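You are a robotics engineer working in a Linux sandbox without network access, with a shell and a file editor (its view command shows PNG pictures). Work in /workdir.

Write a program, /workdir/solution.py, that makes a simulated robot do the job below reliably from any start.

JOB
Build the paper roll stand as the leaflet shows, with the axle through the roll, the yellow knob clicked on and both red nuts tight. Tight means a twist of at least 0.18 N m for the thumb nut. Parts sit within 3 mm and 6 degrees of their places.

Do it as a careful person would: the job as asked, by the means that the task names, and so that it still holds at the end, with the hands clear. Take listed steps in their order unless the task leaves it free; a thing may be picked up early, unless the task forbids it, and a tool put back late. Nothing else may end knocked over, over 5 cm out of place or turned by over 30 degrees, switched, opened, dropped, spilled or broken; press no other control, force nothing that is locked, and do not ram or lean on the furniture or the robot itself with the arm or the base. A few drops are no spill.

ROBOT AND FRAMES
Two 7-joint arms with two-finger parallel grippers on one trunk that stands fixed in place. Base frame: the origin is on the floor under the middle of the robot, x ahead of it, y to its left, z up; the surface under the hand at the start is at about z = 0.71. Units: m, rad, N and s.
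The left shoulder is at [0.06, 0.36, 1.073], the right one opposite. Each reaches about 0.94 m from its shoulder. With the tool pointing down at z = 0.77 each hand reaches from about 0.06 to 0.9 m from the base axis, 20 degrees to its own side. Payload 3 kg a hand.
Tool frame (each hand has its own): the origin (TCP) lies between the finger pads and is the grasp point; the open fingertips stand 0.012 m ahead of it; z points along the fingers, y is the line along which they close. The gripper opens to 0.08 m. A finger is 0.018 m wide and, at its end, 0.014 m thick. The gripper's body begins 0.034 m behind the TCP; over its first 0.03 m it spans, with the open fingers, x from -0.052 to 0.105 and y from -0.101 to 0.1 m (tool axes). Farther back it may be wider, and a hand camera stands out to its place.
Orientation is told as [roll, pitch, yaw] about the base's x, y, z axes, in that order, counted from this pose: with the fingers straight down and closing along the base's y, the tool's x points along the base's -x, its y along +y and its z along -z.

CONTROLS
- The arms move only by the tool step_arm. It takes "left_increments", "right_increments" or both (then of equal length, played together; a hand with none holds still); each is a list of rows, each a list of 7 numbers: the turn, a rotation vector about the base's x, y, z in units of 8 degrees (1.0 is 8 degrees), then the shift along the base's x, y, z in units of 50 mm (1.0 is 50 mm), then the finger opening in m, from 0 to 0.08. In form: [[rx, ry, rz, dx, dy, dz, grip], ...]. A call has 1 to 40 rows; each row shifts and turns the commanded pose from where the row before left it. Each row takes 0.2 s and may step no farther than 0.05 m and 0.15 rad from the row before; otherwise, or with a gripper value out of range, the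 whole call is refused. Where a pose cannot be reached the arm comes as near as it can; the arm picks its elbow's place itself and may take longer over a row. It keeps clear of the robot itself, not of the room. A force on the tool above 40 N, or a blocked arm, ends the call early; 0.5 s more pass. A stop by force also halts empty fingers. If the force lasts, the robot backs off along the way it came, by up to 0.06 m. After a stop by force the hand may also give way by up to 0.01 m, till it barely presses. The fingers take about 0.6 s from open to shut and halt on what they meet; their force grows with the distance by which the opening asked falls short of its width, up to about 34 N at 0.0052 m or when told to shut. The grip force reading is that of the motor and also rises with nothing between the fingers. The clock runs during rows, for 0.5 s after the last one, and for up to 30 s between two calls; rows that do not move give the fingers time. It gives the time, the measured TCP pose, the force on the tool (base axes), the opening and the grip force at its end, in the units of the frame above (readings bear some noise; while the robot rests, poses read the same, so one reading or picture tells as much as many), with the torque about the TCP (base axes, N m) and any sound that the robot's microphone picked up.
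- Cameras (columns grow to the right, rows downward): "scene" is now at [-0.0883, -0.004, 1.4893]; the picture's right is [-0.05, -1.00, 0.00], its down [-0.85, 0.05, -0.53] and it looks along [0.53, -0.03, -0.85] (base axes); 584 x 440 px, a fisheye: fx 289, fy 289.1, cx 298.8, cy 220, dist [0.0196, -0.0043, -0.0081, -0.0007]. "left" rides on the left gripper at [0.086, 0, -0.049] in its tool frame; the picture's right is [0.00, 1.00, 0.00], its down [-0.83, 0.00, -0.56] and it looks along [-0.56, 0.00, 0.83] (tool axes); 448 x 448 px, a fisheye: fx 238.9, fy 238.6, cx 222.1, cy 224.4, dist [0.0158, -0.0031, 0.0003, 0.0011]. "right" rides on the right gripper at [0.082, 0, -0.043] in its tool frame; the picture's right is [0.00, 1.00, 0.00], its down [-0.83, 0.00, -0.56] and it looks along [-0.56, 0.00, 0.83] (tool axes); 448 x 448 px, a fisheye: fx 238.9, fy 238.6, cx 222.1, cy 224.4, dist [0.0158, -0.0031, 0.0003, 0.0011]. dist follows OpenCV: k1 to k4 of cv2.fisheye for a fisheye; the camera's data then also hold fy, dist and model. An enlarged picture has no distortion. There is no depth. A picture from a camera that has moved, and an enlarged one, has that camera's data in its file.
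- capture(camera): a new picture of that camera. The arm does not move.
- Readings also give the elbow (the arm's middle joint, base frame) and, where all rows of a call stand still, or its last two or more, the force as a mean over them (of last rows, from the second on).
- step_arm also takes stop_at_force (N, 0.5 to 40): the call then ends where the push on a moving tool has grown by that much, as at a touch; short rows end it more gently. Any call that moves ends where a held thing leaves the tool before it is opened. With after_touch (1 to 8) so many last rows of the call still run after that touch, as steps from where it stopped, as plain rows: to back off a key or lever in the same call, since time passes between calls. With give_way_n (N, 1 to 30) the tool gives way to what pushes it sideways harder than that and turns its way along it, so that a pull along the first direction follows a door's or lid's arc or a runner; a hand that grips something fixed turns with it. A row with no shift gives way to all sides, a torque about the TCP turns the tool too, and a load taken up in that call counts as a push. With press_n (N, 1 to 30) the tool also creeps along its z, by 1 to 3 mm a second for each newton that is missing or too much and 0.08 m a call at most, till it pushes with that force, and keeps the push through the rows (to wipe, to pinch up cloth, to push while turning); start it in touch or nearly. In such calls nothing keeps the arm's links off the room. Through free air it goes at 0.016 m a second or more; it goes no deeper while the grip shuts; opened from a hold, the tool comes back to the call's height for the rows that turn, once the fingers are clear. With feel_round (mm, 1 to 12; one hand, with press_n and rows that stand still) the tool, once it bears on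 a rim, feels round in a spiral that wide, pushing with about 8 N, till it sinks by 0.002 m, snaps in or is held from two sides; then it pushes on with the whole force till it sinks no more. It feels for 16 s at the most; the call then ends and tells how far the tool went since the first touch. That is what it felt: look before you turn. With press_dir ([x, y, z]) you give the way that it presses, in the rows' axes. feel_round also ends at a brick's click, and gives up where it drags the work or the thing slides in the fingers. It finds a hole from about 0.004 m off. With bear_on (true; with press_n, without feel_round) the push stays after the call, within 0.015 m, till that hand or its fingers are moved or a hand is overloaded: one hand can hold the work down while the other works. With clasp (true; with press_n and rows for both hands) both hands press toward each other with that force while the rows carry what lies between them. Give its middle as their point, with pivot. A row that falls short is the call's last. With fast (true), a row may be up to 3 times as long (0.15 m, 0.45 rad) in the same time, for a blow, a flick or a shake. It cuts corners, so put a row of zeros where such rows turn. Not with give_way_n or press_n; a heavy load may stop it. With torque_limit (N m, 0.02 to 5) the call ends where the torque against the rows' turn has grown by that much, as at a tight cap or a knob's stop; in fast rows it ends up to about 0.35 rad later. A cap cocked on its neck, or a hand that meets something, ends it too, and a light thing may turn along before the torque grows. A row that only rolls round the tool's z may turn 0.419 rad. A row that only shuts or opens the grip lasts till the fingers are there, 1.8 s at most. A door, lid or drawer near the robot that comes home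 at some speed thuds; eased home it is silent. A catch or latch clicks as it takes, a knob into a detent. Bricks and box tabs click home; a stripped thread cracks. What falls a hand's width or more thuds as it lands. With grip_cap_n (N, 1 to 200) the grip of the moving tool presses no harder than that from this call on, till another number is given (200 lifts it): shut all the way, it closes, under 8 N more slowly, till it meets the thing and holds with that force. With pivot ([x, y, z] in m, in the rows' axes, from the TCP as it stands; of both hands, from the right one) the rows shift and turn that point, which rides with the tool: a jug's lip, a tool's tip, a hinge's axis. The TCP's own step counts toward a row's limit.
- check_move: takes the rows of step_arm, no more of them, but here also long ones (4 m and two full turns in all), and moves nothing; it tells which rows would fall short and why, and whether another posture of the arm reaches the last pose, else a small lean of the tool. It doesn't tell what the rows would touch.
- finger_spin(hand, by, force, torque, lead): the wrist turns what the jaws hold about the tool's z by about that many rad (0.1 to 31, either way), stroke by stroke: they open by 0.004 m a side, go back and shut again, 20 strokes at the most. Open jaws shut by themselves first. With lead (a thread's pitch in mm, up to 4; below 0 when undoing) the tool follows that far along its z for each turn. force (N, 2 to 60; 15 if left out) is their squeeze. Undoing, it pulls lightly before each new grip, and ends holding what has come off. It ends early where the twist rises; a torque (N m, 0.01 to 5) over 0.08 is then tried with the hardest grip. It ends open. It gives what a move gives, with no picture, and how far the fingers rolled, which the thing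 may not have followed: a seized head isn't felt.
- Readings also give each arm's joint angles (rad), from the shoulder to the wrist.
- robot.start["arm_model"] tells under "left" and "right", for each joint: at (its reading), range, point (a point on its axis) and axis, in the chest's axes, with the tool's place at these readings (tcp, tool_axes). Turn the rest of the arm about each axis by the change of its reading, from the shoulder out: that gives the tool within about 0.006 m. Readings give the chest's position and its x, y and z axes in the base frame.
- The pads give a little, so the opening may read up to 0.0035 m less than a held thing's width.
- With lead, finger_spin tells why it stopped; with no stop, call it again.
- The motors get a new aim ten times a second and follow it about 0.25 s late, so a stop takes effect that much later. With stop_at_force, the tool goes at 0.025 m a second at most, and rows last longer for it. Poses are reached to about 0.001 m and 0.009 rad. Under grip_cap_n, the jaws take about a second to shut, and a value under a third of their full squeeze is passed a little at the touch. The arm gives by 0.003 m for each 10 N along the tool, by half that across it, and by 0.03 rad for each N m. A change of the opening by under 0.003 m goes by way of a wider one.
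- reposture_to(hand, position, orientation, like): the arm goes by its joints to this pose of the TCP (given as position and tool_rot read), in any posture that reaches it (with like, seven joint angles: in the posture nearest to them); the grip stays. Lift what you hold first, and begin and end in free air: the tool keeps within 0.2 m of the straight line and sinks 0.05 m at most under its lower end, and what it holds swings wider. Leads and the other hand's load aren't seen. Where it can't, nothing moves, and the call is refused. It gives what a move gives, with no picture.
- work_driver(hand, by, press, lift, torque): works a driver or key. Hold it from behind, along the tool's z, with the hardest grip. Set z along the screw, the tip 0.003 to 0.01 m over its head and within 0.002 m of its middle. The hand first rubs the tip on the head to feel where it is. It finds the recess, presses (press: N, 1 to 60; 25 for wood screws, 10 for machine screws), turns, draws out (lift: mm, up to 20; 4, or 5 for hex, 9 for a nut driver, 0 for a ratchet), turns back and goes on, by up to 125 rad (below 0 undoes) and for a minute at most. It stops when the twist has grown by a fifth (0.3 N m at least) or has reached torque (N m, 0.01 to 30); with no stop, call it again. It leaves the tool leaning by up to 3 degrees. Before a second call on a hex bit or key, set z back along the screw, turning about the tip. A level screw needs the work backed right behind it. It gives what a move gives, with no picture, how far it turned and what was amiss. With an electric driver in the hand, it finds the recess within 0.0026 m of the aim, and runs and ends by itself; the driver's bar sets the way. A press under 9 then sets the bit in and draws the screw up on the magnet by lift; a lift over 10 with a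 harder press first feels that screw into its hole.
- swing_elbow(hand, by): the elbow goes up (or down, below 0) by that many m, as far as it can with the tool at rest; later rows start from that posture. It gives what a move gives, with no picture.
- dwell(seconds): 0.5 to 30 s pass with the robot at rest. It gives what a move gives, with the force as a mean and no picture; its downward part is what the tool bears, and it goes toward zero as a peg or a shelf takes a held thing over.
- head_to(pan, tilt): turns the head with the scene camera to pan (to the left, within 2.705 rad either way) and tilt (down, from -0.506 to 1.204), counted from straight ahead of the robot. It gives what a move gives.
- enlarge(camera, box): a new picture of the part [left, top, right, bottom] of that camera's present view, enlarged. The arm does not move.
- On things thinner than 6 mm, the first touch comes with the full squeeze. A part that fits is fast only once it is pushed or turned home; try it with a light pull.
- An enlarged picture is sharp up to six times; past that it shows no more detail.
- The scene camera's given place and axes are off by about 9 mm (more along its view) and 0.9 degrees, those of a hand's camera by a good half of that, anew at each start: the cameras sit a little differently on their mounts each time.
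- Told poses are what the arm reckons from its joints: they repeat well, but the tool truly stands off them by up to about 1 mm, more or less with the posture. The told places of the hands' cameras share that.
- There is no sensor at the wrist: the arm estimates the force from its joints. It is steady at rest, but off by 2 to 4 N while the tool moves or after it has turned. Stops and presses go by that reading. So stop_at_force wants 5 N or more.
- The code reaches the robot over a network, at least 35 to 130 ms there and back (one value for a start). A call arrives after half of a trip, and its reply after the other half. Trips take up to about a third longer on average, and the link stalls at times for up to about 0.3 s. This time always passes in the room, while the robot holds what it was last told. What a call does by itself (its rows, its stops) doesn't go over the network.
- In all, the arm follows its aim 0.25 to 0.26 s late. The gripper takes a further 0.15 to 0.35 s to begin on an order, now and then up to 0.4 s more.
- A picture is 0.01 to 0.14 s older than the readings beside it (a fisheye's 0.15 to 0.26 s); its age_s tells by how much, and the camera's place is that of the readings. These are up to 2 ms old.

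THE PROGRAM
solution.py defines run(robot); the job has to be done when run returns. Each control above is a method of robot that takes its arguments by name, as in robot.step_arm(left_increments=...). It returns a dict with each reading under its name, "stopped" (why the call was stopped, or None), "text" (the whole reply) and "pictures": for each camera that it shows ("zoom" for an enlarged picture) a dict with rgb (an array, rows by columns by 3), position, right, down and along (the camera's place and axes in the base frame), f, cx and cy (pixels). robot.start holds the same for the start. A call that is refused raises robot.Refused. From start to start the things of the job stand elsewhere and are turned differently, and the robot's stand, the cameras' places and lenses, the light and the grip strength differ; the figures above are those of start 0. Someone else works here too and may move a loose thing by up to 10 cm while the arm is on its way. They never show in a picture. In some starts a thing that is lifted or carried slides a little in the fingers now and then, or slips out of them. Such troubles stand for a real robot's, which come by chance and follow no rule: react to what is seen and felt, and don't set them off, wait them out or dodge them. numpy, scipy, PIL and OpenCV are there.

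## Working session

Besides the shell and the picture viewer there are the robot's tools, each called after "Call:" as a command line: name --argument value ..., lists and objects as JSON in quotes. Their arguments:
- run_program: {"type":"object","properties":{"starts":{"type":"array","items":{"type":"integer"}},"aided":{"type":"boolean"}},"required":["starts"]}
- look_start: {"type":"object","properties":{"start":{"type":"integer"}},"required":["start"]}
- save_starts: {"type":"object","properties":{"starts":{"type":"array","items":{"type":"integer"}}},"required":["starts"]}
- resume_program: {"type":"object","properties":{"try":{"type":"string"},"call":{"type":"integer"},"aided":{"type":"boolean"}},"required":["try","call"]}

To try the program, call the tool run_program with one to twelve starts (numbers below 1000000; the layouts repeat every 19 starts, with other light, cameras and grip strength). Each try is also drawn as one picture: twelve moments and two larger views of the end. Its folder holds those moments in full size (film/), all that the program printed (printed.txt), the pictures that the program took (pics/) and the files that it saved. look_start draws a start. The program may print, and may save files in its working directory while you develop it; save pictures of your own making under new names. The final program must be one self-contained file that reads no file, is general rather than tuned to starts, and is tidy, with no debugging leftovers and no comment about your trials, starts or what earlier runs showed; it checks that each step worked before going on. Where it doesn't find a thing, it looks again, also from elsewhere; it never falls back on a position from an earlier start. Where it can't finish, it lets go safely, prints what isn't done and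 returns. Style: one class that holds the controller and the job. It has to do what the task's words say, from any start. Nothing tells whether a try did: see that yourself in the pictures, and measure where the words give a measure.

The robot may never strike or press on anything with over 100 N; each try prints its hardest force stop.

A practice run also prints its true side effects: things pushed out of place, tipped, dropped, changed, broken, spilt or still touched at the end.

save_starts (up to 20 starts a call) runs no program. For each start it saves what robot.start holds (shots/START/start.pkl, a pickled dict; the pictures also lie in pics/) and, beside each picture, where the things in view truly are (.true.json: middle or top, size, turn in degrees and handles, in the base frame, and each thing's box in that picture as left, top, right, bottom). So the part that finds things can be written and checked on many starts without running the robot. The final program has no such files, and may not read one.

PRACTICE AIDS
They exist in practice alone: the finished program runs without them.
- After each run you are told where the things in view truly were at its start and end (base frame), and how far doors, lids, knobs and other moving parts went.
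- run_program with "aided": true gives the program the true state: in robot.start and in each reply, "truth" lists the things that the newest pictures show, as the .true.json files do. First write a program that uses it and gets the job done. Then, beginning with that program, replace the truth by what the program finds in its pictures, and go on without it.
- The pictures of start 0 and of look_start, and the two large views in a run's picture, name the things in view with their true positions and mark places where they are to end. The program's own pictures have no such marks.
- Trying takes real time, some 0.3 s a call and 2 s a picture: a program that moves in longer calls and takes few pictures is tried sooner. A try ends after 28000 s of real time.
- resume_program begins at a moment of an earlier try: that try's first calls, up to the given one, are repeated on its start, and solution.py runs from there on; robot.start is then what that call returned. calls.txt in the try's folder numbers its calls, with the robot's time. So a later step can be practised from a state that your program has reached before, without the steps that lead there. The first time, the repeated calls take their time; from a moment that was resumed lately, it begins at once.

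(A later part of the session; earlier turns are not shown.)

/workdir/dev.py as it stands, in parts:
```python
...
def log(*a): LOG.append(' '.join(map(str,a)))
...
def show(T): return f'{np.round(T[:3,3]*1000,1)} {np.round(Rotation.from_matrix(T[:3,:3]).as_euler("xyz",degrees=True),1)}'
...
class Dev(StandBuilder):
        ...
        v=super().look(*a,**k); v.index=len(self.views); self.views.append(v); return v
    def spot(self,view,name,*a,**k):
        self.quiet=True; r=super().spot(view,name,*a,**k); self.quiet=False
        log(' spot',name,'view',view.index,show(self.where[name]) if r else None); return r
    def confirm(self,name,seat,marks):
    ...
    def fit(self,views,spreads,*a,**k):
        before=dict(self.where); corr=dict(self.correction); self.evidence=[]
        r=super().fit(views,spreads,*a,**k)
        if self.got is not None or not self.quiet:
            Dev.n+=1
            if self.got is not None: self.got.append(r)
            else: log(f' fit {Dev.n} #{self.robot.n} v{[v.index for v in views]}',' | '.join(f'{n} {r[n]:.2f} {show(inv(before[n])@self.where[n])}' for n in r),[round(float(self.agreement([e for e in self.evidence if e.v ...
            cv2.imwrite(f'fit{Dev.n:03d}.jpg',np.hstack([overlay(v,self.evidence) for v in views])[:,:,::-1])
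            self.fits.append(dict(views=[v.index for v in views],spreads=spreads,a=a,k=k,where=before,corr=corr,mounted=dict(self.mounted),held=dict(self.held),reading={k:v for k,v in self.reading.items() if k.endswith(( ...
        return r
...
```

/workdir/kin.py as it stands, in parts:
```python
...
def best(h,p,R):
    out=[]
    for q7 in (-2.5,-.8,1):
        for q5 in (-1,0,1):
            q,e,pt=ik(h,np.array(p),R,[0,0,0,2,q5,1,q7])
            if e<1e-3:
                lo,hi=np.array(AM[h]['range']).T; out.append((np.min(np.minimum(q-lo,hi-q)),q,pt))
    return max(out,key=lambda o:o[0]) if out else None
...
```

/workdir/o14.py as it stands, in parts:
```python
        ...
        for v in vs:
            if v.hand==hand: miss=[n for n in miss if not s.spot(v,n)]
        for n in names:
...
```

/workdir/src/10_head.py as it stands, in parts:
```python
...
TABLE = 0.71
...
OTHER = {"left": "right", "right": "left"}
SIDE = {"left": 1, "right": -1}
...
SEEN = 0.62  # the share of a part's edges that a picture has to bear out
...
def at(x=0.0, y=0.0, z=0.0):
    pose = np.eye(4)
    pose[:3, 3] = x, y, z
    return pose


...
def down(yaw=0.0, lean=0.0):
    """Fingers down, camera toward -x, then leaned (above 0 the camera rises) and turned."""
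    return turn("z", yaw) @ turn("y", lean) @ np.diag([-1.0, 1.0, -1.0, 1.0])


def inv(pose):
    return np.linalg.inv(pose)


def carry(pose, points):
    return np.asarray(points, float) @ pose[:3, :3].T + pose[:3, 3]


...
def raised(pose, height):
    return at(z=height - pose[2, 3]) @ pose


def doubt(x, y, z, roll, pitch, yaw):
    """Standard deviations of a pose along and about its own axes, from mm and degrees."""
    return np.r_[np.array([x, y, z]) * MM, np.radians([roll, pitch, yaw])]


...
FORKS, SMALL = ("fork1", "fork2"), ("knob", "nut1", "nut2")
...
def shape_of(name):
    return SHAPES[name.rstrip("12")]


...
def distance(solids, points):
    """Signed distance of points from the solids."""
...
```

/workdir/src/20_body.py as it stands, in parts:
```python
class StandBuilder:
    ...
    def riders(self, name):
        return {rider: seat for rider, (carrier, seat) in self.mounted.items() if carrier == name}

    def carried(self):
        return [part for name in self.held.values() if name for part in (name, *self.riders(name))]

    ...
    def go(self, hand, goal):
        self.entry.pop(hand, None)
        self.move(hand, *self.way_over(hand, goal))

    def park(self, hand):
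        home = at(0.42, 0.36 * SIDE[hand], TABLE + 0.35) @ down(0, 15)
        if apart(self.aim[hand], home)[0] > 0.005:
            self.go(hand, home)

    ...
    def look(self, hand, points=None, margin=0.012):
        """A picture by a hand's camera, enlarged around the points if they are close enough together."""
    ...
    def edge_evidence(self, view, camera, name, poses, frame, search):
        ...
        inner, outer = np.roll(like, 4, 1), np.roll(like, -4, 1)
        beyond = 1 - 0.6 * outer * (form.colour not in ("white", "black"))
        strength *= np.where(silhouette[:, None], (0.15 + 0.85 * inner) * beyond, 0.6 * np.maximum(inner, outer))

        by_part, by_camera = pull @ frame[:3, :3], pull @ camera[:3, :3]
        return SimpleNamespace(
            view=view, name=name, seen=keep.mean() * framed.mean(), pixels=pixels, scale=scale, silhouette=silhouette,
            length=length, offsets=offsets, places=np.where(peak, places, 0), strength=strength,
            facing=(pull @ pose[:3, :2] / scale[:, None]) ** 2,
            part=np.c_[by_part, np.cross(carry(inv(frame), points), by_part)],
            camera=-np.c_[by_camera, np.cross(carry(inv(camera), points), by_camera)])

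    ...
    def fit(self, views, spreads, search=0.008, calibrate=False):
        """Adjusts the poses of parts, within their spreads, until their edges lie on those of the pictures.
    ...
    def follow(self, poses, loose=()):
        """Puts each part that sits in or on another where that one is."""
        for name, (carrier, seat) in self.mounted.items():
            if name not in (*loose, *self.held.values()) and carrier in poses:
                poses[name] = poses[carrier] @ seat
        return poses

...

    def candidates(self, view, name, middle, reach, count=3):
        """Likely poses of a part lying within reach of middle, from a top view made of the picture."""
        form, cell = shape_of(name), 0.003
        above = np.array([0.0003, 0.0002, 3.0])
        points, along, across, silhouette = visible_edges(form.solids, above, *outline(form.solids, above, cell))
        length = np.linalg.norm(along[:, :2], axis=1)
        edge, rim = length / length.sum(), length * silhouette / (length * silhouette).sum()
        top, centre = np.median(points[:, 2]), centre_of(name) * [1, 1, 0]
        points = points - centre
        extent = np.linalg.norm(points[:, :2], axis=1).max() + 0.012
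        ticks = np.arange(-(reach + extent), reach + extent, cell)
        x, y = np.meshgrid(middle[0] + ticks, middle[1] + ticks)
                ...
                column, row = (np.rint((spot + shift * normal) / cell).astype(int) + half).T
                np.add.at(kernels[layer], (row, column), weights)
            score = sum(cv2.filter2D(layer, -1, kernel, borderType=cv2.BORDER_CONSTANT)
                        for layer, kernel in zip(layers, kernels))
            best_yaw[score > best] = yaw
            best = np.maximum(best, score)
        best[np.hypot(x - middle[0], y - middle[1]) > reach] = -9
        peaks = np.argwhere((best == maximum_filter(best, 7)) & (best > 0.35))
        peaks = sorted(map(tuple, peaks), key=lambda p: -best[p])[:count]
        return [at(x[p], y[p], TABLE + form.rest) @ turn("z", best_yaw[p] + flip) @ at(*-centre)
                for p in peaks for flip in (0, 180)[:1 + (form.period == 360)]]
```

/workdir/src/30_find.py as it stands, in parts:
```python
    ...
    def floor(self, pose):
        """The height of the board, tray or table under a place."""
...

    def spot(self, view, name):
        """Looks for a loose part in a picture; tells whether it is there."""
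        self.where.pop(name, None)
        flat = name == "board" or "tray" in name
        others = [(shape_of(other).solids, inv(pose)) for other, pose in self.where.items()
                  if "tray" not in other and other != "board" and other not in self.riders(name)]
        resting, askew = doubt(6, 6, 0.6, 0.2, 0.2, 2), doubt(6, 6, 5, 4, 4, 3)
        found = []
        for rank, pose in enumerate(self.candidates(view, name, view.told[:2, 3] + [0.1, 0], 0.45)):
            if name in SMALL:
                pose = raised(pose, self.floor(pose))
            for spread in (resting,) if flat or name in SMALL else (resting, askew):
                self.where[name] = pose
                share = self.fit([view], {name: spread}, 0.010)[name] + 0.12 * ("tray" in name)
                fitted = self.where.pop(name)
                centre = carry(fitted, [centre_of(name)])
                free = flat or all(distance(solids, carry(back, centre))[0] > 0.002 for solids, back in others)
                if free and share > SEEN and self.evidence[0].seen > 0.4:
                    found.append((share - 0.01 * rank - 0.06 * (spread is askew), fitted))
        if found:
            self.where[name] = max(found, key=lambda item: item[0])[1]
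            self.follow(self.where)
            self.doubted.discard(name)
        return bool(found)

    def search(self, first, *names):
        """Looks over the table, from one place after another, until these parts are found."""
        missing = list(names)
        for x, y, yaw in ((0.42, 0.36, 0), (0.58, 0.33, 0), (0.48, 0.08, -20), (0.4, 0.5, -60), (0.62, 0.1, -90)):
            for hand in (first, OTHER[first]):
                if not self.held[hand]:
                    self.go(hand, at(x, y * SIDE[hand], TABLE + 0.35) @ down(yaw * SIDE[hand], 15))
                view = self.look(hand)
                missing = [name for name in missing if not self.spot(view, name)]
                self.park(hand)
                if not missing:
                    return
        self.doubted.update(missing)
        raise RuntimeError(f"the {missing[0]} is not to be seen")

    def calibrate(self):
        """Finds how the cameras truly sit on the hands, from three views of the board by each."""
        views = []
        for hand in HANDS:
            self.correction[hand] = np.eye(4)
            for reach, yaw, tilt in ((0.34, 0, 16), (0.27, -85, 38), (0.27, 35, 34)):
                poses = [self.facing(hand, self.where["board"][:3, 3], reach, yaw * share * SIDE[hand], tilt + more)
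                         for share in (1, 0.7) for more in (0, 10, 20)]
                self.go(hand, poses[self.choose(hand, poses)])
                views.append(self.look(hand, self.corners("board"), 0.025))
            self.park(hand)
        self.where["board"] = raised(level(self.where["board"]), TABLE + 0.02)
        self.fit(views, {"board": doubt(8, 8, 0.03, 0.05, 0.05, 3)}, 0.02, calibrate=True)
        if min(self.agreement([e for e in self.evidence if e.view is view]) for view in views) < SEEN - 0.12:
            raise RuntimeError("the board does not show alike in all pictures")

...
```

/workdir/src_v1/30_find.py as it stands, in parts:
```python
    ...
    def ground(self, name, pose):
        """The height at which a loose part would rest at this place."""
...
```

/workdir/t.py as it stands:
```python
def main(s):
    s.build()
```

View /workdir/tmp/a.png

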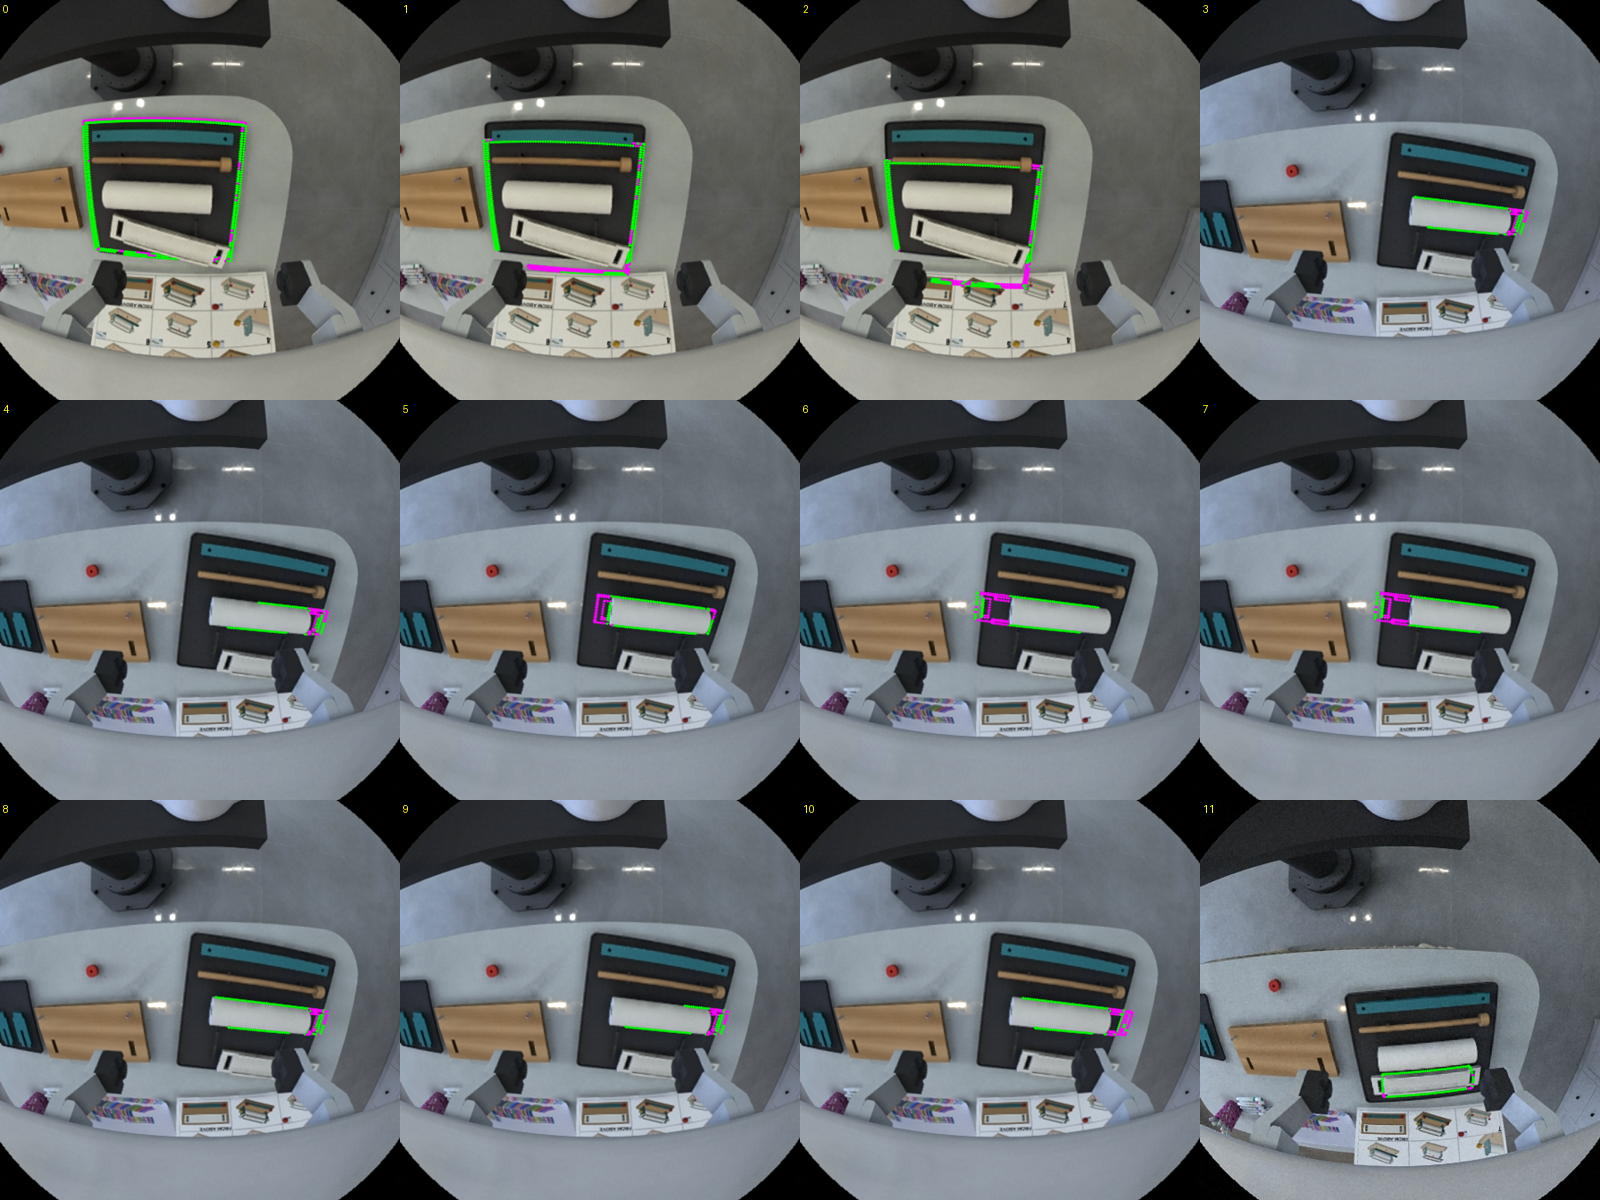

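```bash
cd /workdir && python3 - <<'E'
p='src/20_body.py'; s=open(p).read()
s=s.replace('''            facing=(pull @ pose[:3, :2] / scale[:, None]) ** 2,
''','''            filled=like[silhouette, 2 * reach - 5], facing=(pull @ pose[:3, :2] / scale[:, None]) ** 2,
''')
s=s.replace('''    def candidates(self, view, name, middle, reach, count=3):
        """Likely poses of a part lying within reach of middle, from a top view made of the picture."""
        form, cell = shape_of(name), 0.003
''','''    def candidates(self, view, name, occupied):
        """Likely poses of a lying part, from a top view made of the picture; occupied tests for taken places."""
        form, cell, middle, reach = shape_of(name), 0.003, view.told[:2, 3] + [0.1, 0], 0.45
''')
s=s.replace('''        peaks = sorted(map(tuple, peaks), key=lambda p: -best[p])[:count]
''','''        peaks = sorted((p for p in map(tuple, peaks) if not occupied(ground[p])), key=lambda p: -best[p])[:3]
''')
open(p,'w').write(s)
p='src/30_find.py'; s=open(p).read()
a=s.index('    def spot('); b=s.index('    def calibrate(')
s=s[:a]+'''    def spot(self, view, name):
        """Looks for a loose part in a picture; tells whether it is there."""
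        self.where.pop(name, None)
        flat = name == "board" or "tray" in name
        others = [other for other in self.where if not flat and "tray" not in other and other != "board"
                  and other not in (*self.riders(name), *self.carried())]

        def occupied(point):
            return any(distance(shape_of(other).solids[:3], carry(inv(self.where[other]), [point]))[0] < 0.006
                       for other in others)

        resting, askew = doubt(6, 6, 0.6, 0.2, 0.2, 2), doubt(6, 6, 5, 4, 4, 3)
        found = []
        for rank, pose in enumerate(self.candidates(view, name, occupied)):
            if name in SMALL:
                pose = raised(pose, self.floor(pose))
            for spread in (resting,) if flat or name in SMALL else (resting, askew):
                self.where[name] = pose
                share = self.fit([view], {name: spread}, 0.010)[name] + 0.12 * ("tray" in name)
                fitted = self.where.pop(name)
                if share > SEEN and self.evidence[0].seen > 0.5:
                    share *= 0.6 + 0.4 * self.evidence[0].filled.mean()
                    found.append((share - (0.04 if "tray" in name else 0.01) * rank - 0.06 * (spread is askew), fitted))
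        share, pose = max(found, key=lambda item: item[0], default=(0, None))
        if share > SEEN:
            self.where[name] = pose
            self.follow(self.where)
            self.doubted.discard(name)
        return share > SEEN

    def search(self, first, *names):
        """Looks over the table, from one place after another, until these parts are found in their order."""
        missing = list(names)
        for x, y, yaw in ((0.42, 0.36, 0), (0.58, 0.33, 0), (0.48, 0.08, -20), (0.4, 0.5, -60), (0.62, 0.1, -90)):
            for hand in (first, OTHER[first]):
                if not self.held[hand]:
                    self.go(hand, at(x, y * SIDE[hand], TABLE + 0.35) @ down(yaw * SIDE[hand], 15))
                view = self.look(hand)
                while missing and self.spot(view, missing[0]):
                    missing.pop(0)
                if not self.held[hand]:
                    self.park(hand)
                if not missing:
                    return
        self.doubted.update(missing)
        raise RuntimeError(f"the {missing[0]} is not to be seen")

'''+s[b:]
open(p,'w').write(s)
p='dev.py'; s=open(p).read()
s=s.replace('''        self.quiet=True; r=super().spot(view,name,*a,**k); self.quiet=False
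        log(' spot',name,'view',view.index,show(self.where[name]) if r else None); return r''','''        self.quiet=True; self.tried=[]; r=super().spot(view,name,*a,**k); self.quiet=False
        log(' spot',name,'view',view.index,show(self.where[name]) if r else None,' '.join(self.tried)); return r
    tried=[]''')
s=s.replace('''        if self.got is not None or not self.quiet:''','''        if self.quiet and self.got is None and self.evidence: self.tried.append(f'{list(r.values())[0]:.2f}*{self.evidence[0].filled.mean():.1f}')
        if self.got is not None or not self.quiet:''')
open(p,'w').write(s)
p='o14.py'; s=open(p).read()
s=s.replace("if v.hand==hand: miss=[n for n in miss if not s.spot(v,n)]","while v.hand==hand and miss and s.spot(v,miss[0]): miss.pop(0)")
open(p,'w').write(s)
E
python3 o14.py; python3 build.py t.py
```

```text
0 15s fork1 [0, -1, 1]; fork2 [-1, -1, 1]; small tray [2, 1, 0]; knob [0, -1, 0]; nut1 [0, -1, 0]; nut2 [1, -1, 0]; ledge [0, -2, 1]; bar [0, -1, 1]; axle [-1, 1, 1]; roll [0, -1, 2]; large tray [2, 0, -1]
1 7s fork1 [0, -2, 1]; fork2 [2, -1, 0]; small tray [1, 1, 0]; knob [0, 0, 0]; nut1 [0, 0, 0]; nut2 MISSING; ledge MISSING; bar MISSING; axle MISSING; roll MISSING; large tray MISSING
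2 15s fork1 [-1, -3, 0]; fork2 [-1, -3, 0]; small tray [0, 0, 0]; knob [-1, -1, 1]; nut1 [0, -1, 0]; nut2 [0, -1, 0]; ledge [0, -3, 0]; bar [0, -2, 0]; axle [1, -1, 1]; roll [-1, -5, 0]; large tray [2, 0, 0]
5 16s fork1 [-1, -1, 1]; fork2 [-1, -1, 1]; small tray [1, -1, -1]; knob [-2, 2, 0]; nut1 [-1, -1, 0]; nut2 [-1, 0, 0]; ledge [-1, -1, 0]; bar [-1, 0, 1]; axle [-1, 1, 0]; roll [-1, 0, 1]; large tray [-4, -1, 0]
6 16s fork1 [-1, -2, 1]; fork2 [0, -2, 0]; small tray [-36, -45, -5]; knob [0, 1, 0]; nut1 [0, 0, 0]; nut2 [0, 0, 0]; ledge [-2, -1, 0]; bar [-2, -1, 1]; axle [-2, 0, 1]; roll [-2, -1, 1]; large tray [-5, 0, 0]
7 16s fork1 [0, -3, 1]; fork2 [0, -3, 1]; small tray [1, -1, -1]; knob [2, -1, 0]; nut1 [0, 0, 0]; nut2 [-1, -1, 0]; ledge [-2, -2, 0]; bar [-1, 0, 1]; axle [0, 0, 1]; roll [-1, -1, 3]; large tray [-3, 1, 0]
```

Call:
run_program --starts '[0,1,2,5,6,7]'

```text
start 0: the program ran to its end; ended at 1180 s after 700 calls; force stops 0; side effects: none; picture: runs/024_start0/film.png
truly, at the start (base frame, m): roll stand board middle [0.476, -0.011, 0.731], turned -7.0 degrees; forked side piece middle [0.452, -0.285, 0.72], turned -62.0 degrees; forked side piece middle [0.441, -0.374, 0.72], turned -62.0 degrees; wooden axle middle [0.359, 0.353, 0.729], turned 179.0 degrees; drawing paper roll middle [0.427, 0.353, 0.742], turned 179.0 degrees; pen ledge middle [0.556, 0.392, 0.729], turned 95.0 degrees; paper clamp bar middle [0.309, 0.355, 0.726], turned -91.0 degrees; thumb nut middle [0.34, -0.158, 0.718], turned 0.0 degrees; thumb nut middle [0.489, -0.214, 0.718], turned -143.0 degrees; axle knob middle [0.421, -0.204, 0.72], turned 9.0 degrees; pine green marker cap middle [0.737, -0.291, 0.826], turned -74.0 degrees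; small black parts tray middle [0.408, -0.324, 0.715], turned -99.0 degrees; emerald green marker cap middle [0.683, -0.147, 0.716], turned -77.0 degrees; salmon marker cap middle [0.749, -0.28, 0.829], turned -101.0 degrees; rose pink marker cap middle [0.697, -0.139, 0.716], turned -79.0 degrees; yellow marker cap middle [0.762, -0.272, 0.825], turned -96.0 degrees
truly, at the end (base frame, m): roll stand board middle [0.454, -0.01, 0.731], turned -88.0 degrees; forked side piece middle [0.494, -0.123, 0.769], turned 92.0 degrees; forked side piece middle [0.486, 0.107, 0.769], turned 92.0 degrees; wooden axle middle [0.49, -0.005, 0.775], turned -178.0 degrees; drawing paper roll middle [0.49, -0.006, 0.771], turned 78.0 degrees; pen ledge middle [0.489, -0.008, 0.82], turned 92.0 degrees; paper clamp bar middle [0.402, -0.011, 0.735], turned -88.0 degrees; thumb nut middle [0.397, 0.113, 0.748], turned -29.0 degrees; thumb nut middle [0.406, -0.136, 0.748], turned 99.0 degrees; axle knob middle [0.495, -0.143, 0.775], turned -178.0 degrees; large black parts tray middle [0.434, 0.353, 0.719], turned -91.0 degrees; small black parts tray middle [0.408, -0.323, 0.715], turned -99.0 degrees; lilac marker cap middle [0.735, -0.331, 0.82], turned 26.0 degrees; pine green marker cap middle [0.737, -0.291, 0.826], turned -74.0 degrees; mint green marker cap middle [0.749, -0.323, 0.823], turned 41.0 degrees; salmon marker cap middle [0.749, -0.28, 0.829], turned -101.0 degrees
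The stand is built.

start 1: the program ran to its end; ended at 335 s after 211 calls; force stops 0; side effects: none; picture: runs/024_start1/film.png
truly, at the start (base frame, m): roll stand board middle [0.577, 0.087, 0.731], turned -88.0 degrees; forked side piece middle [0.579, -0.152, 0.72], turned -2.0 degrees; forked side piece middle [0.581, -0.242, 0.72], turned -2.0 degrees; wooden axle middle [0.457, 0.496, 0.729], turned 172.0 degrees; drawing paper roll middle [0.525, 0.487, 0.742], turned 172.0 degrees; pen ledge middle [0.671, 0.537, 0.729], turned -103.0 degrees; paper clamp bar middle [0.408, 0.504, 0.726], turned -98.0 degrees; thumb nut middle [0.425, 0.128, 0.718], turned 15.0 degrees; thumb nut middle [0.56, -0.351, 0.718], turned 26.0 degrees; axle knob middle [0.375, -0.217, 0.72], turned -33.0 degrees; small black parts tray middle [0.542, -0.196, 0.715], turned -92.0 degrees; pine green marker cap middle [0.837, -0.191, 0.826], turned -74.0 degrees; salmon marker cap middle [0.849, -0.18, 0.829], turned -101.0 degrees; lilac marker cap middle [0.835, -0.231, 0.82], turned 26.0 degrees; yellow marker cap middle [0.862, -0.172, 0.825], turned -96.0 degrees; mint green marker cap middle [0.849, -0.223, 0.823], turned 41.0 degrees
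truly, at the end (base frame, m): roll stand board middle [0.577, 0.087, 0.731], turned -88.0 degrees; forked side piece middle [0.618, -0.027, 0.769], turned 92.0 degrees; forked side piece middle [0.608, 0.203, 0.769], turned 92.0 degrees; wooden axle middle [0.613, 0.094, 0.775], turned -178.0 degrees; drawing paper roll middle [0.613, 0.09, 0.771], turned 2.0 degrees; pen ledge middle [0.671, 0.537, 0.729], turned -103.0 degrees; paper clamp bar middle [0.408, 0.504, 0.726], turned -98.0 degrees; thumb nut middle [0.425, 0.128, 0.718], turned 15.0 degrees; thumb nut middle [0.56, -0.351, 0.718], turned 26.0 degrees; axle knob middle [0.375, -0.217, 0.72], turned -33.0 degrees; small black parts tray middle [0.542, -0.196, 0.715], turned -92.0 degrees; large black parts tray middle [0.531, 0.486, 0.719], turned -98.0 degrees
Trouble: the right hand did not arrive (it fell short).
Trouble: the right hand did not arrive (it fell short).
Trouble: the right hand did not arrive (it fell short).
Trouble: the right hand did not arrive (it fell short).
Trouble: the right hand did not arrive (it fell short).
Trouble: the right hand did not arrive (it fell short).
Trouble: the right hand did not arrive (it fell short).
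Trouble: the right hand did not arrive (it fell short).
Trouble: the right hand did not arrive (it fell short).
Trouble: the right hand did not arrive (it fell short).
Trouble: the right hand did not arrive (it fell short).
Trouble: the right hand did not arrive (it fell short).
Not done: the knob, the ledge, the bar, setting on the right nut, tightening the right nut, setting on the left nut, tightening the left nut.

start 2: the program ran to its end; ended at 245 s after 143 calls; force stops 0; side effects: none; picture: runs/024_start2/film.png
truly, at the start (base frame, m): roll stand board middle [0.625, 0.055, 0.731], turned -85.0 degrees; forked side piece middle [0.615, -0.236, 0.72], turned -74.0 degrees; forked side piece middle [0.618, -0.326, 0.72], turned -74.0 degrees; wooden axle middle [0.542, 0.416, 0.729], turned -175.0 degrees; drawing paper roll middle [0.61, 0.422, 0.742], turned -175.0 degrees; pen ledge middle [0.701, 0.43, 0.729], turned -85.0 degrees; paper clamp bar middle [0.493, 0.413, 0.726], turned -85.0 degrees; thumb nut middle [0.453, 0.084, 0.718], turned -102.0 degrees; thumb nut middle [0.426, -0.36, 0.718], turned -32.0 degrees; axle knob middle [0.437, -0.301, 0.72], turned -57.0 degrees; small black parts tray middle [0.578, -0.281, 0.715], turned -90.0 degrees; large black parts tray middle [0.616, 0.423, 0.719], turned -85.0 degrees; pine green marker cap middle [0.887, -0.24, 0.826], turned -74.0 degrees; lilac marker cap middle [0.885, -0.281, 0.82], turned 26.0 degrees; emerald green marker cap middle [0.833, -0.097, 0.716], turned -77.0 degrees; salmon marker cap middle [0.899, -0.23, 0.829], turned -101.0 degrees
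truly, at the end (base frame, m): roll stand board middle [0.625, 0.055, 0.731], turned -85.0 degrees; forked side piece middle [0.671, -0.056, 0.769], turned 95.0 degrees; forked side piece middle [0.65, 0.173, 0.769], turned 96.0 degrees; wooden axle middle [0.542, 0.416, 0.729], turned -176.0 degrees; drawing paper roll middle [0.611, 0.422, 0.742], turned -175.0 degrees; pen ledge middle [0.701, 0.43, 0.729], turned -85.0 degrees; paper clamp bar middle [0.493, 0.413, 0.726], turned -85.0 degrees; thumb nut middle [0.453, 0.084, 0.718], turned -102.0 degrees; thumb nut middle [0.426, -0.36, 0.718], turned -32.0 degrees; axle knob middle [0.437, -0.301, 0.72], turned -57.0 degrees; small black parts tray middle [0.578, -0.281, 0.715], turned -90.0 degrees; large black parts tray middle [0.617, 0.423, 0.719], turned -85.0 degrees
Trouble: the left hand did not arrive (it fell short).
Trouble: the left hand did not arrive (it fell short).
Trouble: the left hand did not arrive (it fell short).
Trouble: the left hand did not arrive (it fell short).
Trouble: the left hand did not arrive (it fell short).
Trouble: the left hand did not arrive (it fell short).
Not done: the roll on its axle, the knob, the ledge, the bar, setting on the right nut, tightening the right nut, setting on the left nut, tightening the left nut.

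start 5: the program ran to its end; ended at 4924 s after 2480 calls; force stops 0; side effects: none; picture: runs/024_start5/film.png
truly, at the start (base frame, m): roll stand board middle [0.496, -0.076, 0.731], turned -88.0 degrees; forked side piece middle [0.496, -0.32, 0.72], turned 15.0 degrees; forked side piece middle [0.524, -0.406, 0.72], turned 15.0 degrees; wooden axle middle [0.413, 0.28, 0.729], turned 177.0 degrees; drawing paper roll middle [0.481, 0.277, 0.742], turned 177.0 degrees; pen ledge middle [0.594, 0.293, 0.729], turned 73.0 degrees; paper clamp bar middle [0.363, 0.283, 0.726], turned -93.0 degrees; thumb nut middle [0.371, -0.519, 0.718], turned -127.0 degrees; thumb nut middle [0.351, -0.183, 0.718], turned 144.0 degrees; axle knob middle [0.427, -0.543, 0.72], turned 4.0 degrees; roll stand leaflet middle [0.786, 0.32, 0.843], turned -90.0 degrees; small black parts tray middle [0.473, -0.373, 0.715], turned -75.0 degrees; pine green marker cap middle [0.787, -0.39, 0.826], turned -74.0 degrees; large black parts tray middle [0.487, 0.277, 0.719], turned -93.0 degrees; salmon marker cap middle [0.799, -0.38, 0.829], turned -101.0 degrees; lilac marker cap middle [0.785, -0.431, 0.82], turned 26.0 degrees
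truly, at the end (base frame, m): roll stand board middle [0.543, -0.17, 0.731], turned -109.0 degrees; forked side piece middle [0.614, -0.073, 0.769], turned 72.0 degrees; forked side piece middle [0.539, -0.29, 0.769], turned 71.0 degrees; wooden axle middle [0.577, -0.181, 0.775], turned 161.0 degrees; drawing paper roll middle [0.576, -0.184, 0.771], turned 109.0 degrees; pen ledge middle [0.576, -0.181, 0.82], turned 71.0 degrees; paper clamp bar middle [0.495, -0.154, 0.735], turned -109.0 degrees; thumb nut middle [0.535, -0.035, 0.748], turned 83.0 degrees; thumb nut middle [0.453, -0.271, 0.748], turned 120.0 degrees; axle knob middle [0.532, -0.311, 0.775], turned -19.0 degrees; small black parts tray middle [0.462, -0.436, 0.715], turned -94.0 degrees; large black parts tray middle [0.487, 0.277, 0.719], turned -93.0 degrees; pine green marker cap middle [0.787, -0.39, 0.826], turned -74.0 degrees; lilac marker cap middle [0.785, -0.431, 0.82], turned 26.0 degrees; salmon marker cap middle [0.799, -0.38, 0.829], turned -101.0 degrees; roll stand leaflet middle [0.786, 0.32, 0.843], turned -90.0 degrees
Trouble: the knob is not where it was.
Trouble: the nut1 does not get tight.
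Trouble: a part slipped out of the fingers.
Trouble: the nut2 does not get tight.
Trouble: the nut2 does not get tight.
Trouble: the nut2 does not get tight.
Trouble: the nut2 does not get tight.
Trouble: the nut2 does not get tight.
Not done: tightening the left nut.

start 6: the program ran to its end; ended at 551 s after 259 calls; force stops 0; side effects: none; picture: runs/024_start6/film.png
truly, at the start (base frame, m): roll stand board middle [0.512, 0.027, 0.731], turned -87.0 degrees; forked side piece middle [0.521, -0.205, 0.72], turned 0.0 degrees; forked side piece middle [0.524, -0.295, 0.72], turned 0.0 degrees; wooden axle middle [0.432, 0.437, 0.729], turned 176.0 degrees; drawing paper roll middle [0.5, 0.433, 0.742], turned 176.0 degrees; pen ledge middle [0.609, 0.39, 0.729], turned -97.0 degrees; paper clamp bar middle [0.382, 0.441, 0.726], turned -94.0 degrees; thumb nut middle [0.388, 0.042, 0.718], turned -47.0 degrees; thumb nut middle [0.336, -0.203, 0.718], turned -124.0 degrees; axle knob middle [0.351, -0.062, 0.72], turned -29.0 degrees; pine green marker cap middle [0.787, -0.241, 0.826], turned -74.0 degrees; salmon marker cap middle [0.799, -0.23, 0.829], turned -101.0 degrees; yellow marker cap middle [0.812, -0.222, 0.825], turned -96.0 degrees; lilac marker cap middle [0.785, -0.281, 0.82], turned 26.0 degrees; mint green marker cap middle [0.799, -0.273, 0.823], turned 41.0 degrees; turquoise marker cap middle [0.827, -0.224, 0.825], turned -79.0 degrees
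truly, at the end (base frame, m): roll stand board middle [0.512, 0.027, 0.731], turned -87.0 degrees; forked side piece middle [0.484, 0.049, 0.736], turned 91.0 degrees; forked side piece middle [0.541, 0.144, 0.769], turned 93.0 degrees; wooden axle middle [0.432, 0.437, 0.729], turned 176.0 degrees; drawing paper roll middle [0.5, 0.433, 0.742], turned 176.0 degrees; pen ledge middle [0.609, 0.39, 0.729], turned -97.0 degrees; paper clamp bar middle [0.382, 0.441, 0.726], turned -94.0 degrees; thumb nut middle [0.388, 0.042, 0.718], turned -47.0 degrees; thumb nut middle [0.336, -0.203, 0.718], turned -124.0 degrees; axle knob middle [0.351, -0.062, 0.72], turned -29.0 degrees; large black parts tray middle [0.506, 0.433, 0.719], turned -94.0 degrees; small black parts tray middle [0.484, -0.25, 0.715], turned -90.0 degrees; lilac marker cap middle [0.785, -0.281, 0.82], turned 26.0 degrees
Trouble: a part slipped out of the fingers.
Trouble: the fork2 is not to be seen.
Trouble: the fork2 is not to be seen.
Trouble: the fork2 is not to be seen.
Trouble: the fork2 is not to be seen.
Trouble: the fork2 is not to be seen.
Not done: the second side piece, the roll on its axle, the knob, the ledge, the bar, setting on the right nut, tightening the right nut, setting on the left nut, tightening the left nut.

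start 7: the program ran to its end; ended at 289 s after 188 calls; force stops 0; side effects: none; picture: runs/024_start7/film.png
truly, at the start (base frame, m): roll stand board middle [0.471, 0.053, 0.731], turned -74.0 degrees; forked side piece middle [0.522, -0.245, 0.72], turned -64.0 degrees; forked side piece middle [0.54, -0.333, 0.72], turned -64.0 degrees; wooden axle middle [0.415, 0.415, 0.729], turned -176.0 degrees; drawing paper roll middle [0.484, 0.42, 0.742], turned -176.0 degrees; pen ledge middle [0.61, 0.378, 0.729], turned -96.0 degrees; paper clamp bar middle [0.366, 0.412, 0.726], turned -86.0 degrees; thumb nut middle [0.404, -0.326, 0.722], turned -78.0 degrees; thumb nut middle [0.328, -0.275, 0.718], turned 123.0 degrees; axle knob middle [0.311, 0.004, 0.72], turned -125.0 degrees; small black parts tray middle [0.493, -0.295, 0.715], turned -81.0 degrees; pine green marker cap middle [0.787, -0.24, 0.826], turned -74.0 degrees; salmon marker cap middle [0.799, -0.23, 0.829], turned -101.0 degrees; lilac marker cap middle [0.785, -0.281, 0.82], turned 26.0 degrees; mint green marker cap middle [0.799, -0.273, 0.823], turned 41.0 degrees; yellow marker cap middle [0.812, -0.222, 0.825], turned -96.0 degrees
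truly, at the end (base frame, m): roll stand board middle [0.471, 0.049, 0.731], turned -74.0 degrees; forked side piece middle [0.537, -0.051, 0.769], turned 105.0 degrees; forked side piece middle [0.474, 0.17, 0.769], turned 106.0 degrees; wooden axle middle [0.413, 0.417, 0.729], turned -174.0 degrees; drawing paper roll middle [0.487, 0.321, 0.742], turned -174.0 degrees; pen ledge middle [0.612, 0.342, 0.729], turned -94.0 degrees; paper clamp bar middle [0.369, 0.367, 0.726], turned -85.0 degrees; thumb nut middle [0.404, -0.326, 0.722], turned -78.0 degrees; thumb nut middle [0.328, -0.275, 0.718], turned 123.0 degrees; axle knob middle [0.311, 0.004, 0.72], turned -125.0 degrees; large black parts tray middle [0.491, 0.379, 0.719], turned -84.0 degrees; small black parts tray middle [0.493, -0.295, 0.715], turned -81.0 degrees; lilac marker cap middle [0.785, -0.281, 0.82], turned 26.0 degrees
Trouble: the axle does not go through the roll.
Trouble: the axle does not go through the roll.
Trouble: the axle does not go through the roll.
Trouble: the axle does not go through the roll.
Trouble: the axle does not go through the roll.
Trouble: the axle is not where it was.
Not done: the roll on its axle, the knob, the ledge, the bar, setting on the right nut, tightening the right nut, setting on the left nut, tightening the left nut.
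```

```bash
cd /workdir; sed -n '/begin start_nut (.nut1/,$p' runs/024_start0/log.txt | cut -c1-230 | awk '/stroke/{n++; if(length($0)<45 && n%6) next} {print}' | head -90
```

```text
== begin start_nut ('nut1', 'right')
 meas 120-120 #282 nut1 0.80 [1.8 1.2 0.3] [ 0.  -0.1 -0. ]
 meas 121-121 #284 nut1 0.74 [-0.4 -0.2 -0. ] [ 0. -0. -0.]
 #286 t=439 step_arm {'stop_at_force': 9} r [ 488.4 -213.6  726.8] F[-1.4 -0.9  1.8] T[-0.23 -0.18  0.19] o44.7 
 meas 122-122 #289 board 0.83 [-0.4  2.   0.2] [-0.   0.  -0.1]
 meas 123-125 #291 nut1 0.81/0.81/0.80 [-1.5  1.6  1.3] [-0.   0.1 -0. ] | board 0.81/0.81 [-0.6 -0.2  0.1] [ 0. -0.  0.]
 meas 126-128 #293 nut1 0.80/0.80/0.79 [0.1 0.1 0.1] [-0.   0.1 -0. ] | board 0.81/0.81 [-0.1 -0.  -0.3] [-0. -0.  0.]
  lined [ 0.1   0.06 -0.19]
 #294 t=448 step_arm {'stop_at_force': 9} r [ 415.8 -137.9  770.2] F[-1.  -0.1 -0.9] T[ 0.01 -0.04  0.1 ] o27.0 
 #295 t=450 step_arm {'press_n': 5} r [ 416.2 -137.7  768.5] F[-2.5 -1.2  5.1] T[-0.06 -0.1   0.07] o27.0 
 #296 t=452 step_arm {'press_n': 4} r [ 415.5 -140.   764.6] F[1.  0.6 0.6] T[0.07 0.04 0.16] o27.0 
 #297 t=458 step_arm {'press_n': 6, 'feel_round': 3} r [ 415.6 -140.8  762.4] F[ 1.4 -2.9 -1.4] T[ 0.1  -0.02  0.09] o27.0 the right tool went since the first touch: [0.0004, -0.001, 0.0001] stopped in row 6 (right hand): it sank 
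== 9 call 298 t=459
== begin tighten ('nut1', 'right')
 meas 129-129 #300 nut1 0.85 [ 0.1 -0.3 -0.5] [-0.  0. -0.] | board 0.87 [0.3 0.6 0.4] [-0.  -0.1  0.2]
  stroke 16.1 [27.2] [0.07]
 meas 130-130 #335 nut1 0.87 [-0.8  1.3 -2.4] [-0.1 -0.1  0. ] | board 0.89 [-0.8 -0.7 -0.1] [-0.   0.  -0.5]
  stroke 13.8 [25.5] [0.26]
 meas 131-131 #368 nut1 0.87 [-1.2  1.  -1.4] [-0.1 -0.1  0. ] | board 0.89 [-0.6 -0.7  0.1] [ 0.  -0.  -0.3]
  stroke 12.2 [27.] [0.3]
  stroke 12.2 [26.5] [0.23]
 meas 132-132 #403 nut1 0.83 [-1.5  1.2 -1.9] [-0.1 -0.1  0. ] | board 0.89 [-0.9 -1.1 -0. ] [-0.   0.  -0.4]
  stroke 10.4 [26.5 26.2 26.2 26.2 26.2 26.2 26.2 26.  26. ] [0.03 0.14 0.04 0.11 0.03 0.03 0.15 0.05 0.21]
  stroke 10.4 [27.2 27.2 27.2 27.2 27.2 27.2 27.2 27.2 27.2] [0.01 0.01 0.21 0.07 0.16 0.16 0.17 0.12 0.28]
  stroke 10.4 [25.5 25.5 25.5 25.5 25.5 25.5 25.5 25.5 25.5] [0.15 0.12 0.15 0.08 0.14 0.17 0.23 0.14 0.16]
  stroke 10.4 [27. 27. 27. 27. 27. 27. 27. 27. 27.] [0.04 0.04 0.1  0.09 0.13 0.05 0.12 0.16 0.27]
 meas 133-133 #454 nut1 0.81 [-1.7  1.2 -1. ] [-0.1 -0.1  0. ] | board 0.89 [-0.8 -1.2 -0. ] [-0.   0.  -0.3]
  stroke 9.4 [25.7 25.5 25.5 25.5 25.5 25.5 25.3 25.3 25.3] [ 0.05 -0.02  0.06  0.1   0.15  0.09  0.14  0.11  0.19]
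  stroke 9.4 [27. 27. 27. 27. 27. 27. 27. 27. 27.] [0.13 0.15 0.   0.24 0.13 0.14 0.19 0.21 0.14]
  stroke 9.4 [25.3 25.3 25.3 25.3 25.3 25.3 25.3 25.5 25.7] [0.02 0.03 0.17 0.1  0.26 0.42 0.51 0.53 0.55]
  stroke 9.4 [26.7 26.  25.5 26.  26.7 27.  27.  26.  25.3] [0.14 0.18 0.38 0.46 0.26 0.43 0.31 0.01 0.6 ]
== 10 call 506 t=824
== begin start_nut ('nut2', 'left')
 meas 134-134 #510 nut2 0.86 [-1.1  2.2  0.5] [-0.  -0.1  0. ]
 meas 135-135 #513 nut2 0.86 [-0.3 -0.1 -0. ] [-0. -0.  0.]
 #515 t=834 step_arm {'stop_at_force': 9} r [ 339.6 -157.1  726.5] F[ 0.9 -0.6  0.9] T[0.14 0.16 0.27] o45.2 
 meas 136-136 #518 board 0.81 [ 0.  -1.7 -0.2] [-0.1  0.1 -0.3]
 meas 137-139 #520 nut2 0.82/0.83/0.83 [-0.4  1.4  0.3] [-0.1  0.   0. ] | board 0.80/0.80 [-0.3  0.1  0.1] [ 0.1  0.1 -0. ]
 meas 140-142 #522 nut2 0.83/0.83/0.83 [-0.  0.  0.] [-0.  0.  0.] | board 0.80/0.80 [-0.1  0.1 -0.3] [ 0.  -0.1 -0. ]
 meas 143-145 #524 nut2 0.84/0.83/0.84 [ 0. -0. -0.] [-0. -0.  0.] | board 0.80/0.80 [-0.1  0.1 -0. ] [ 0. -0.  0.]
  lined [-0.01  0.94 -0.61]
 #528 t=849 step_arm {'stop_at_force': 9} r [398.1 113.9 770.1] F[ 1.1 -1.4  0.7] T[ 0.18 -0.02 -0.01] o27.0 
 #529 t=851 step_arm {'press_n': 5} r [397.9 114.3 763.7] F[-1.4 -0.9  1. ] T[ 0.25  0.07 -0.01] o27.0 
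 #530 t=853 step_arm {'press_n': 4} r [397.6 115.1 762.3] F[-1.7 -1.8  2.5] T[ 0.22 -0.1   0.12] o27.0 
== 11 call 531 t=854
== begin tighten ('nut2', 'left')
 meas 146-146 #537 board 0.88 [ 1.8 -0.9  0.3] [-0.2  0.  -0.1]
 #538 t=868 step_arm {'stop_at_force': 9} l [396.1 114.7 758.3] F[-0.4 -1.1  1.2] T[ 0.15 -0.12  0.04] o40.3 
 meas 147-147 #539 nut2 0.84 [-0.7  0.2 -0.5] [-0.  -0.2  0. ] | board 0.88 [-0.3  0.4 -0. ] [0.2 0.  0.1]
  stroke 15.9 [27.2] [0.1]
 meas 148-148 #573 nut2 0.89 [ 0.3  0.6 -1.4] [-0. -0.  0.] | board 0.85 [ 0.4  0.6 -0.1] [-0.  -0.1  0. ]
  stroke 14.9 [25.5] [0.01]
  stroke 14.9 [27.] [0.12]
 meas 149-149 #607 nut2 0.89 [ 0.2 -0.  -1.7] [ 0. -0. -0.] | board 0.85 [ 0.1  0.1 -0.1] [0. 0. 0.]
  stroke 13.3 [26.5] [0.04]
 meas 150-150 #641 nut2 0.89 [-0.2  0.1 -1.6] [-0.  0. -0.] | board 0.86 [-0.2 -0.3  0.2] [-0.  -0.1 -0. ]
  stroke 11.6 [25.7] [0.03]
 meas 151-151 #659 nut2 0.89 [-0.2 -0.3 -0.9] [0.1 0.  0. ] | board 0.85 [ 0.5  0.  -0.2] [-0.  0.  0.]
  stroke 10.8 [27. 27. 27. 27. 27. 27. 27. 27. 27.] [ 0.04  0.   -0.02  0.08 -0.04 -0.01  0.07 -0.01 -0.1 ]
  stroke 10.8 [25.5 25.5 25.5 25.5 25.5 25.5 25.5 25.5 25.5] [ 0.03  0.19  0.16  0.21 -0.14  0.34  0.45  0.56  0.59]
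  stroke 10.8 [27.  26.2 25.3 26.  26.7 27.  27.  26.  25.3] [-0.07  0.08  0.31  0.5   0.39  0.1   0.01 -0.08  0.37]
== 12 call 699 t=1176
== begin clear_hands ()
== 13 call 700 t=1180
>>> The stand is built.
```

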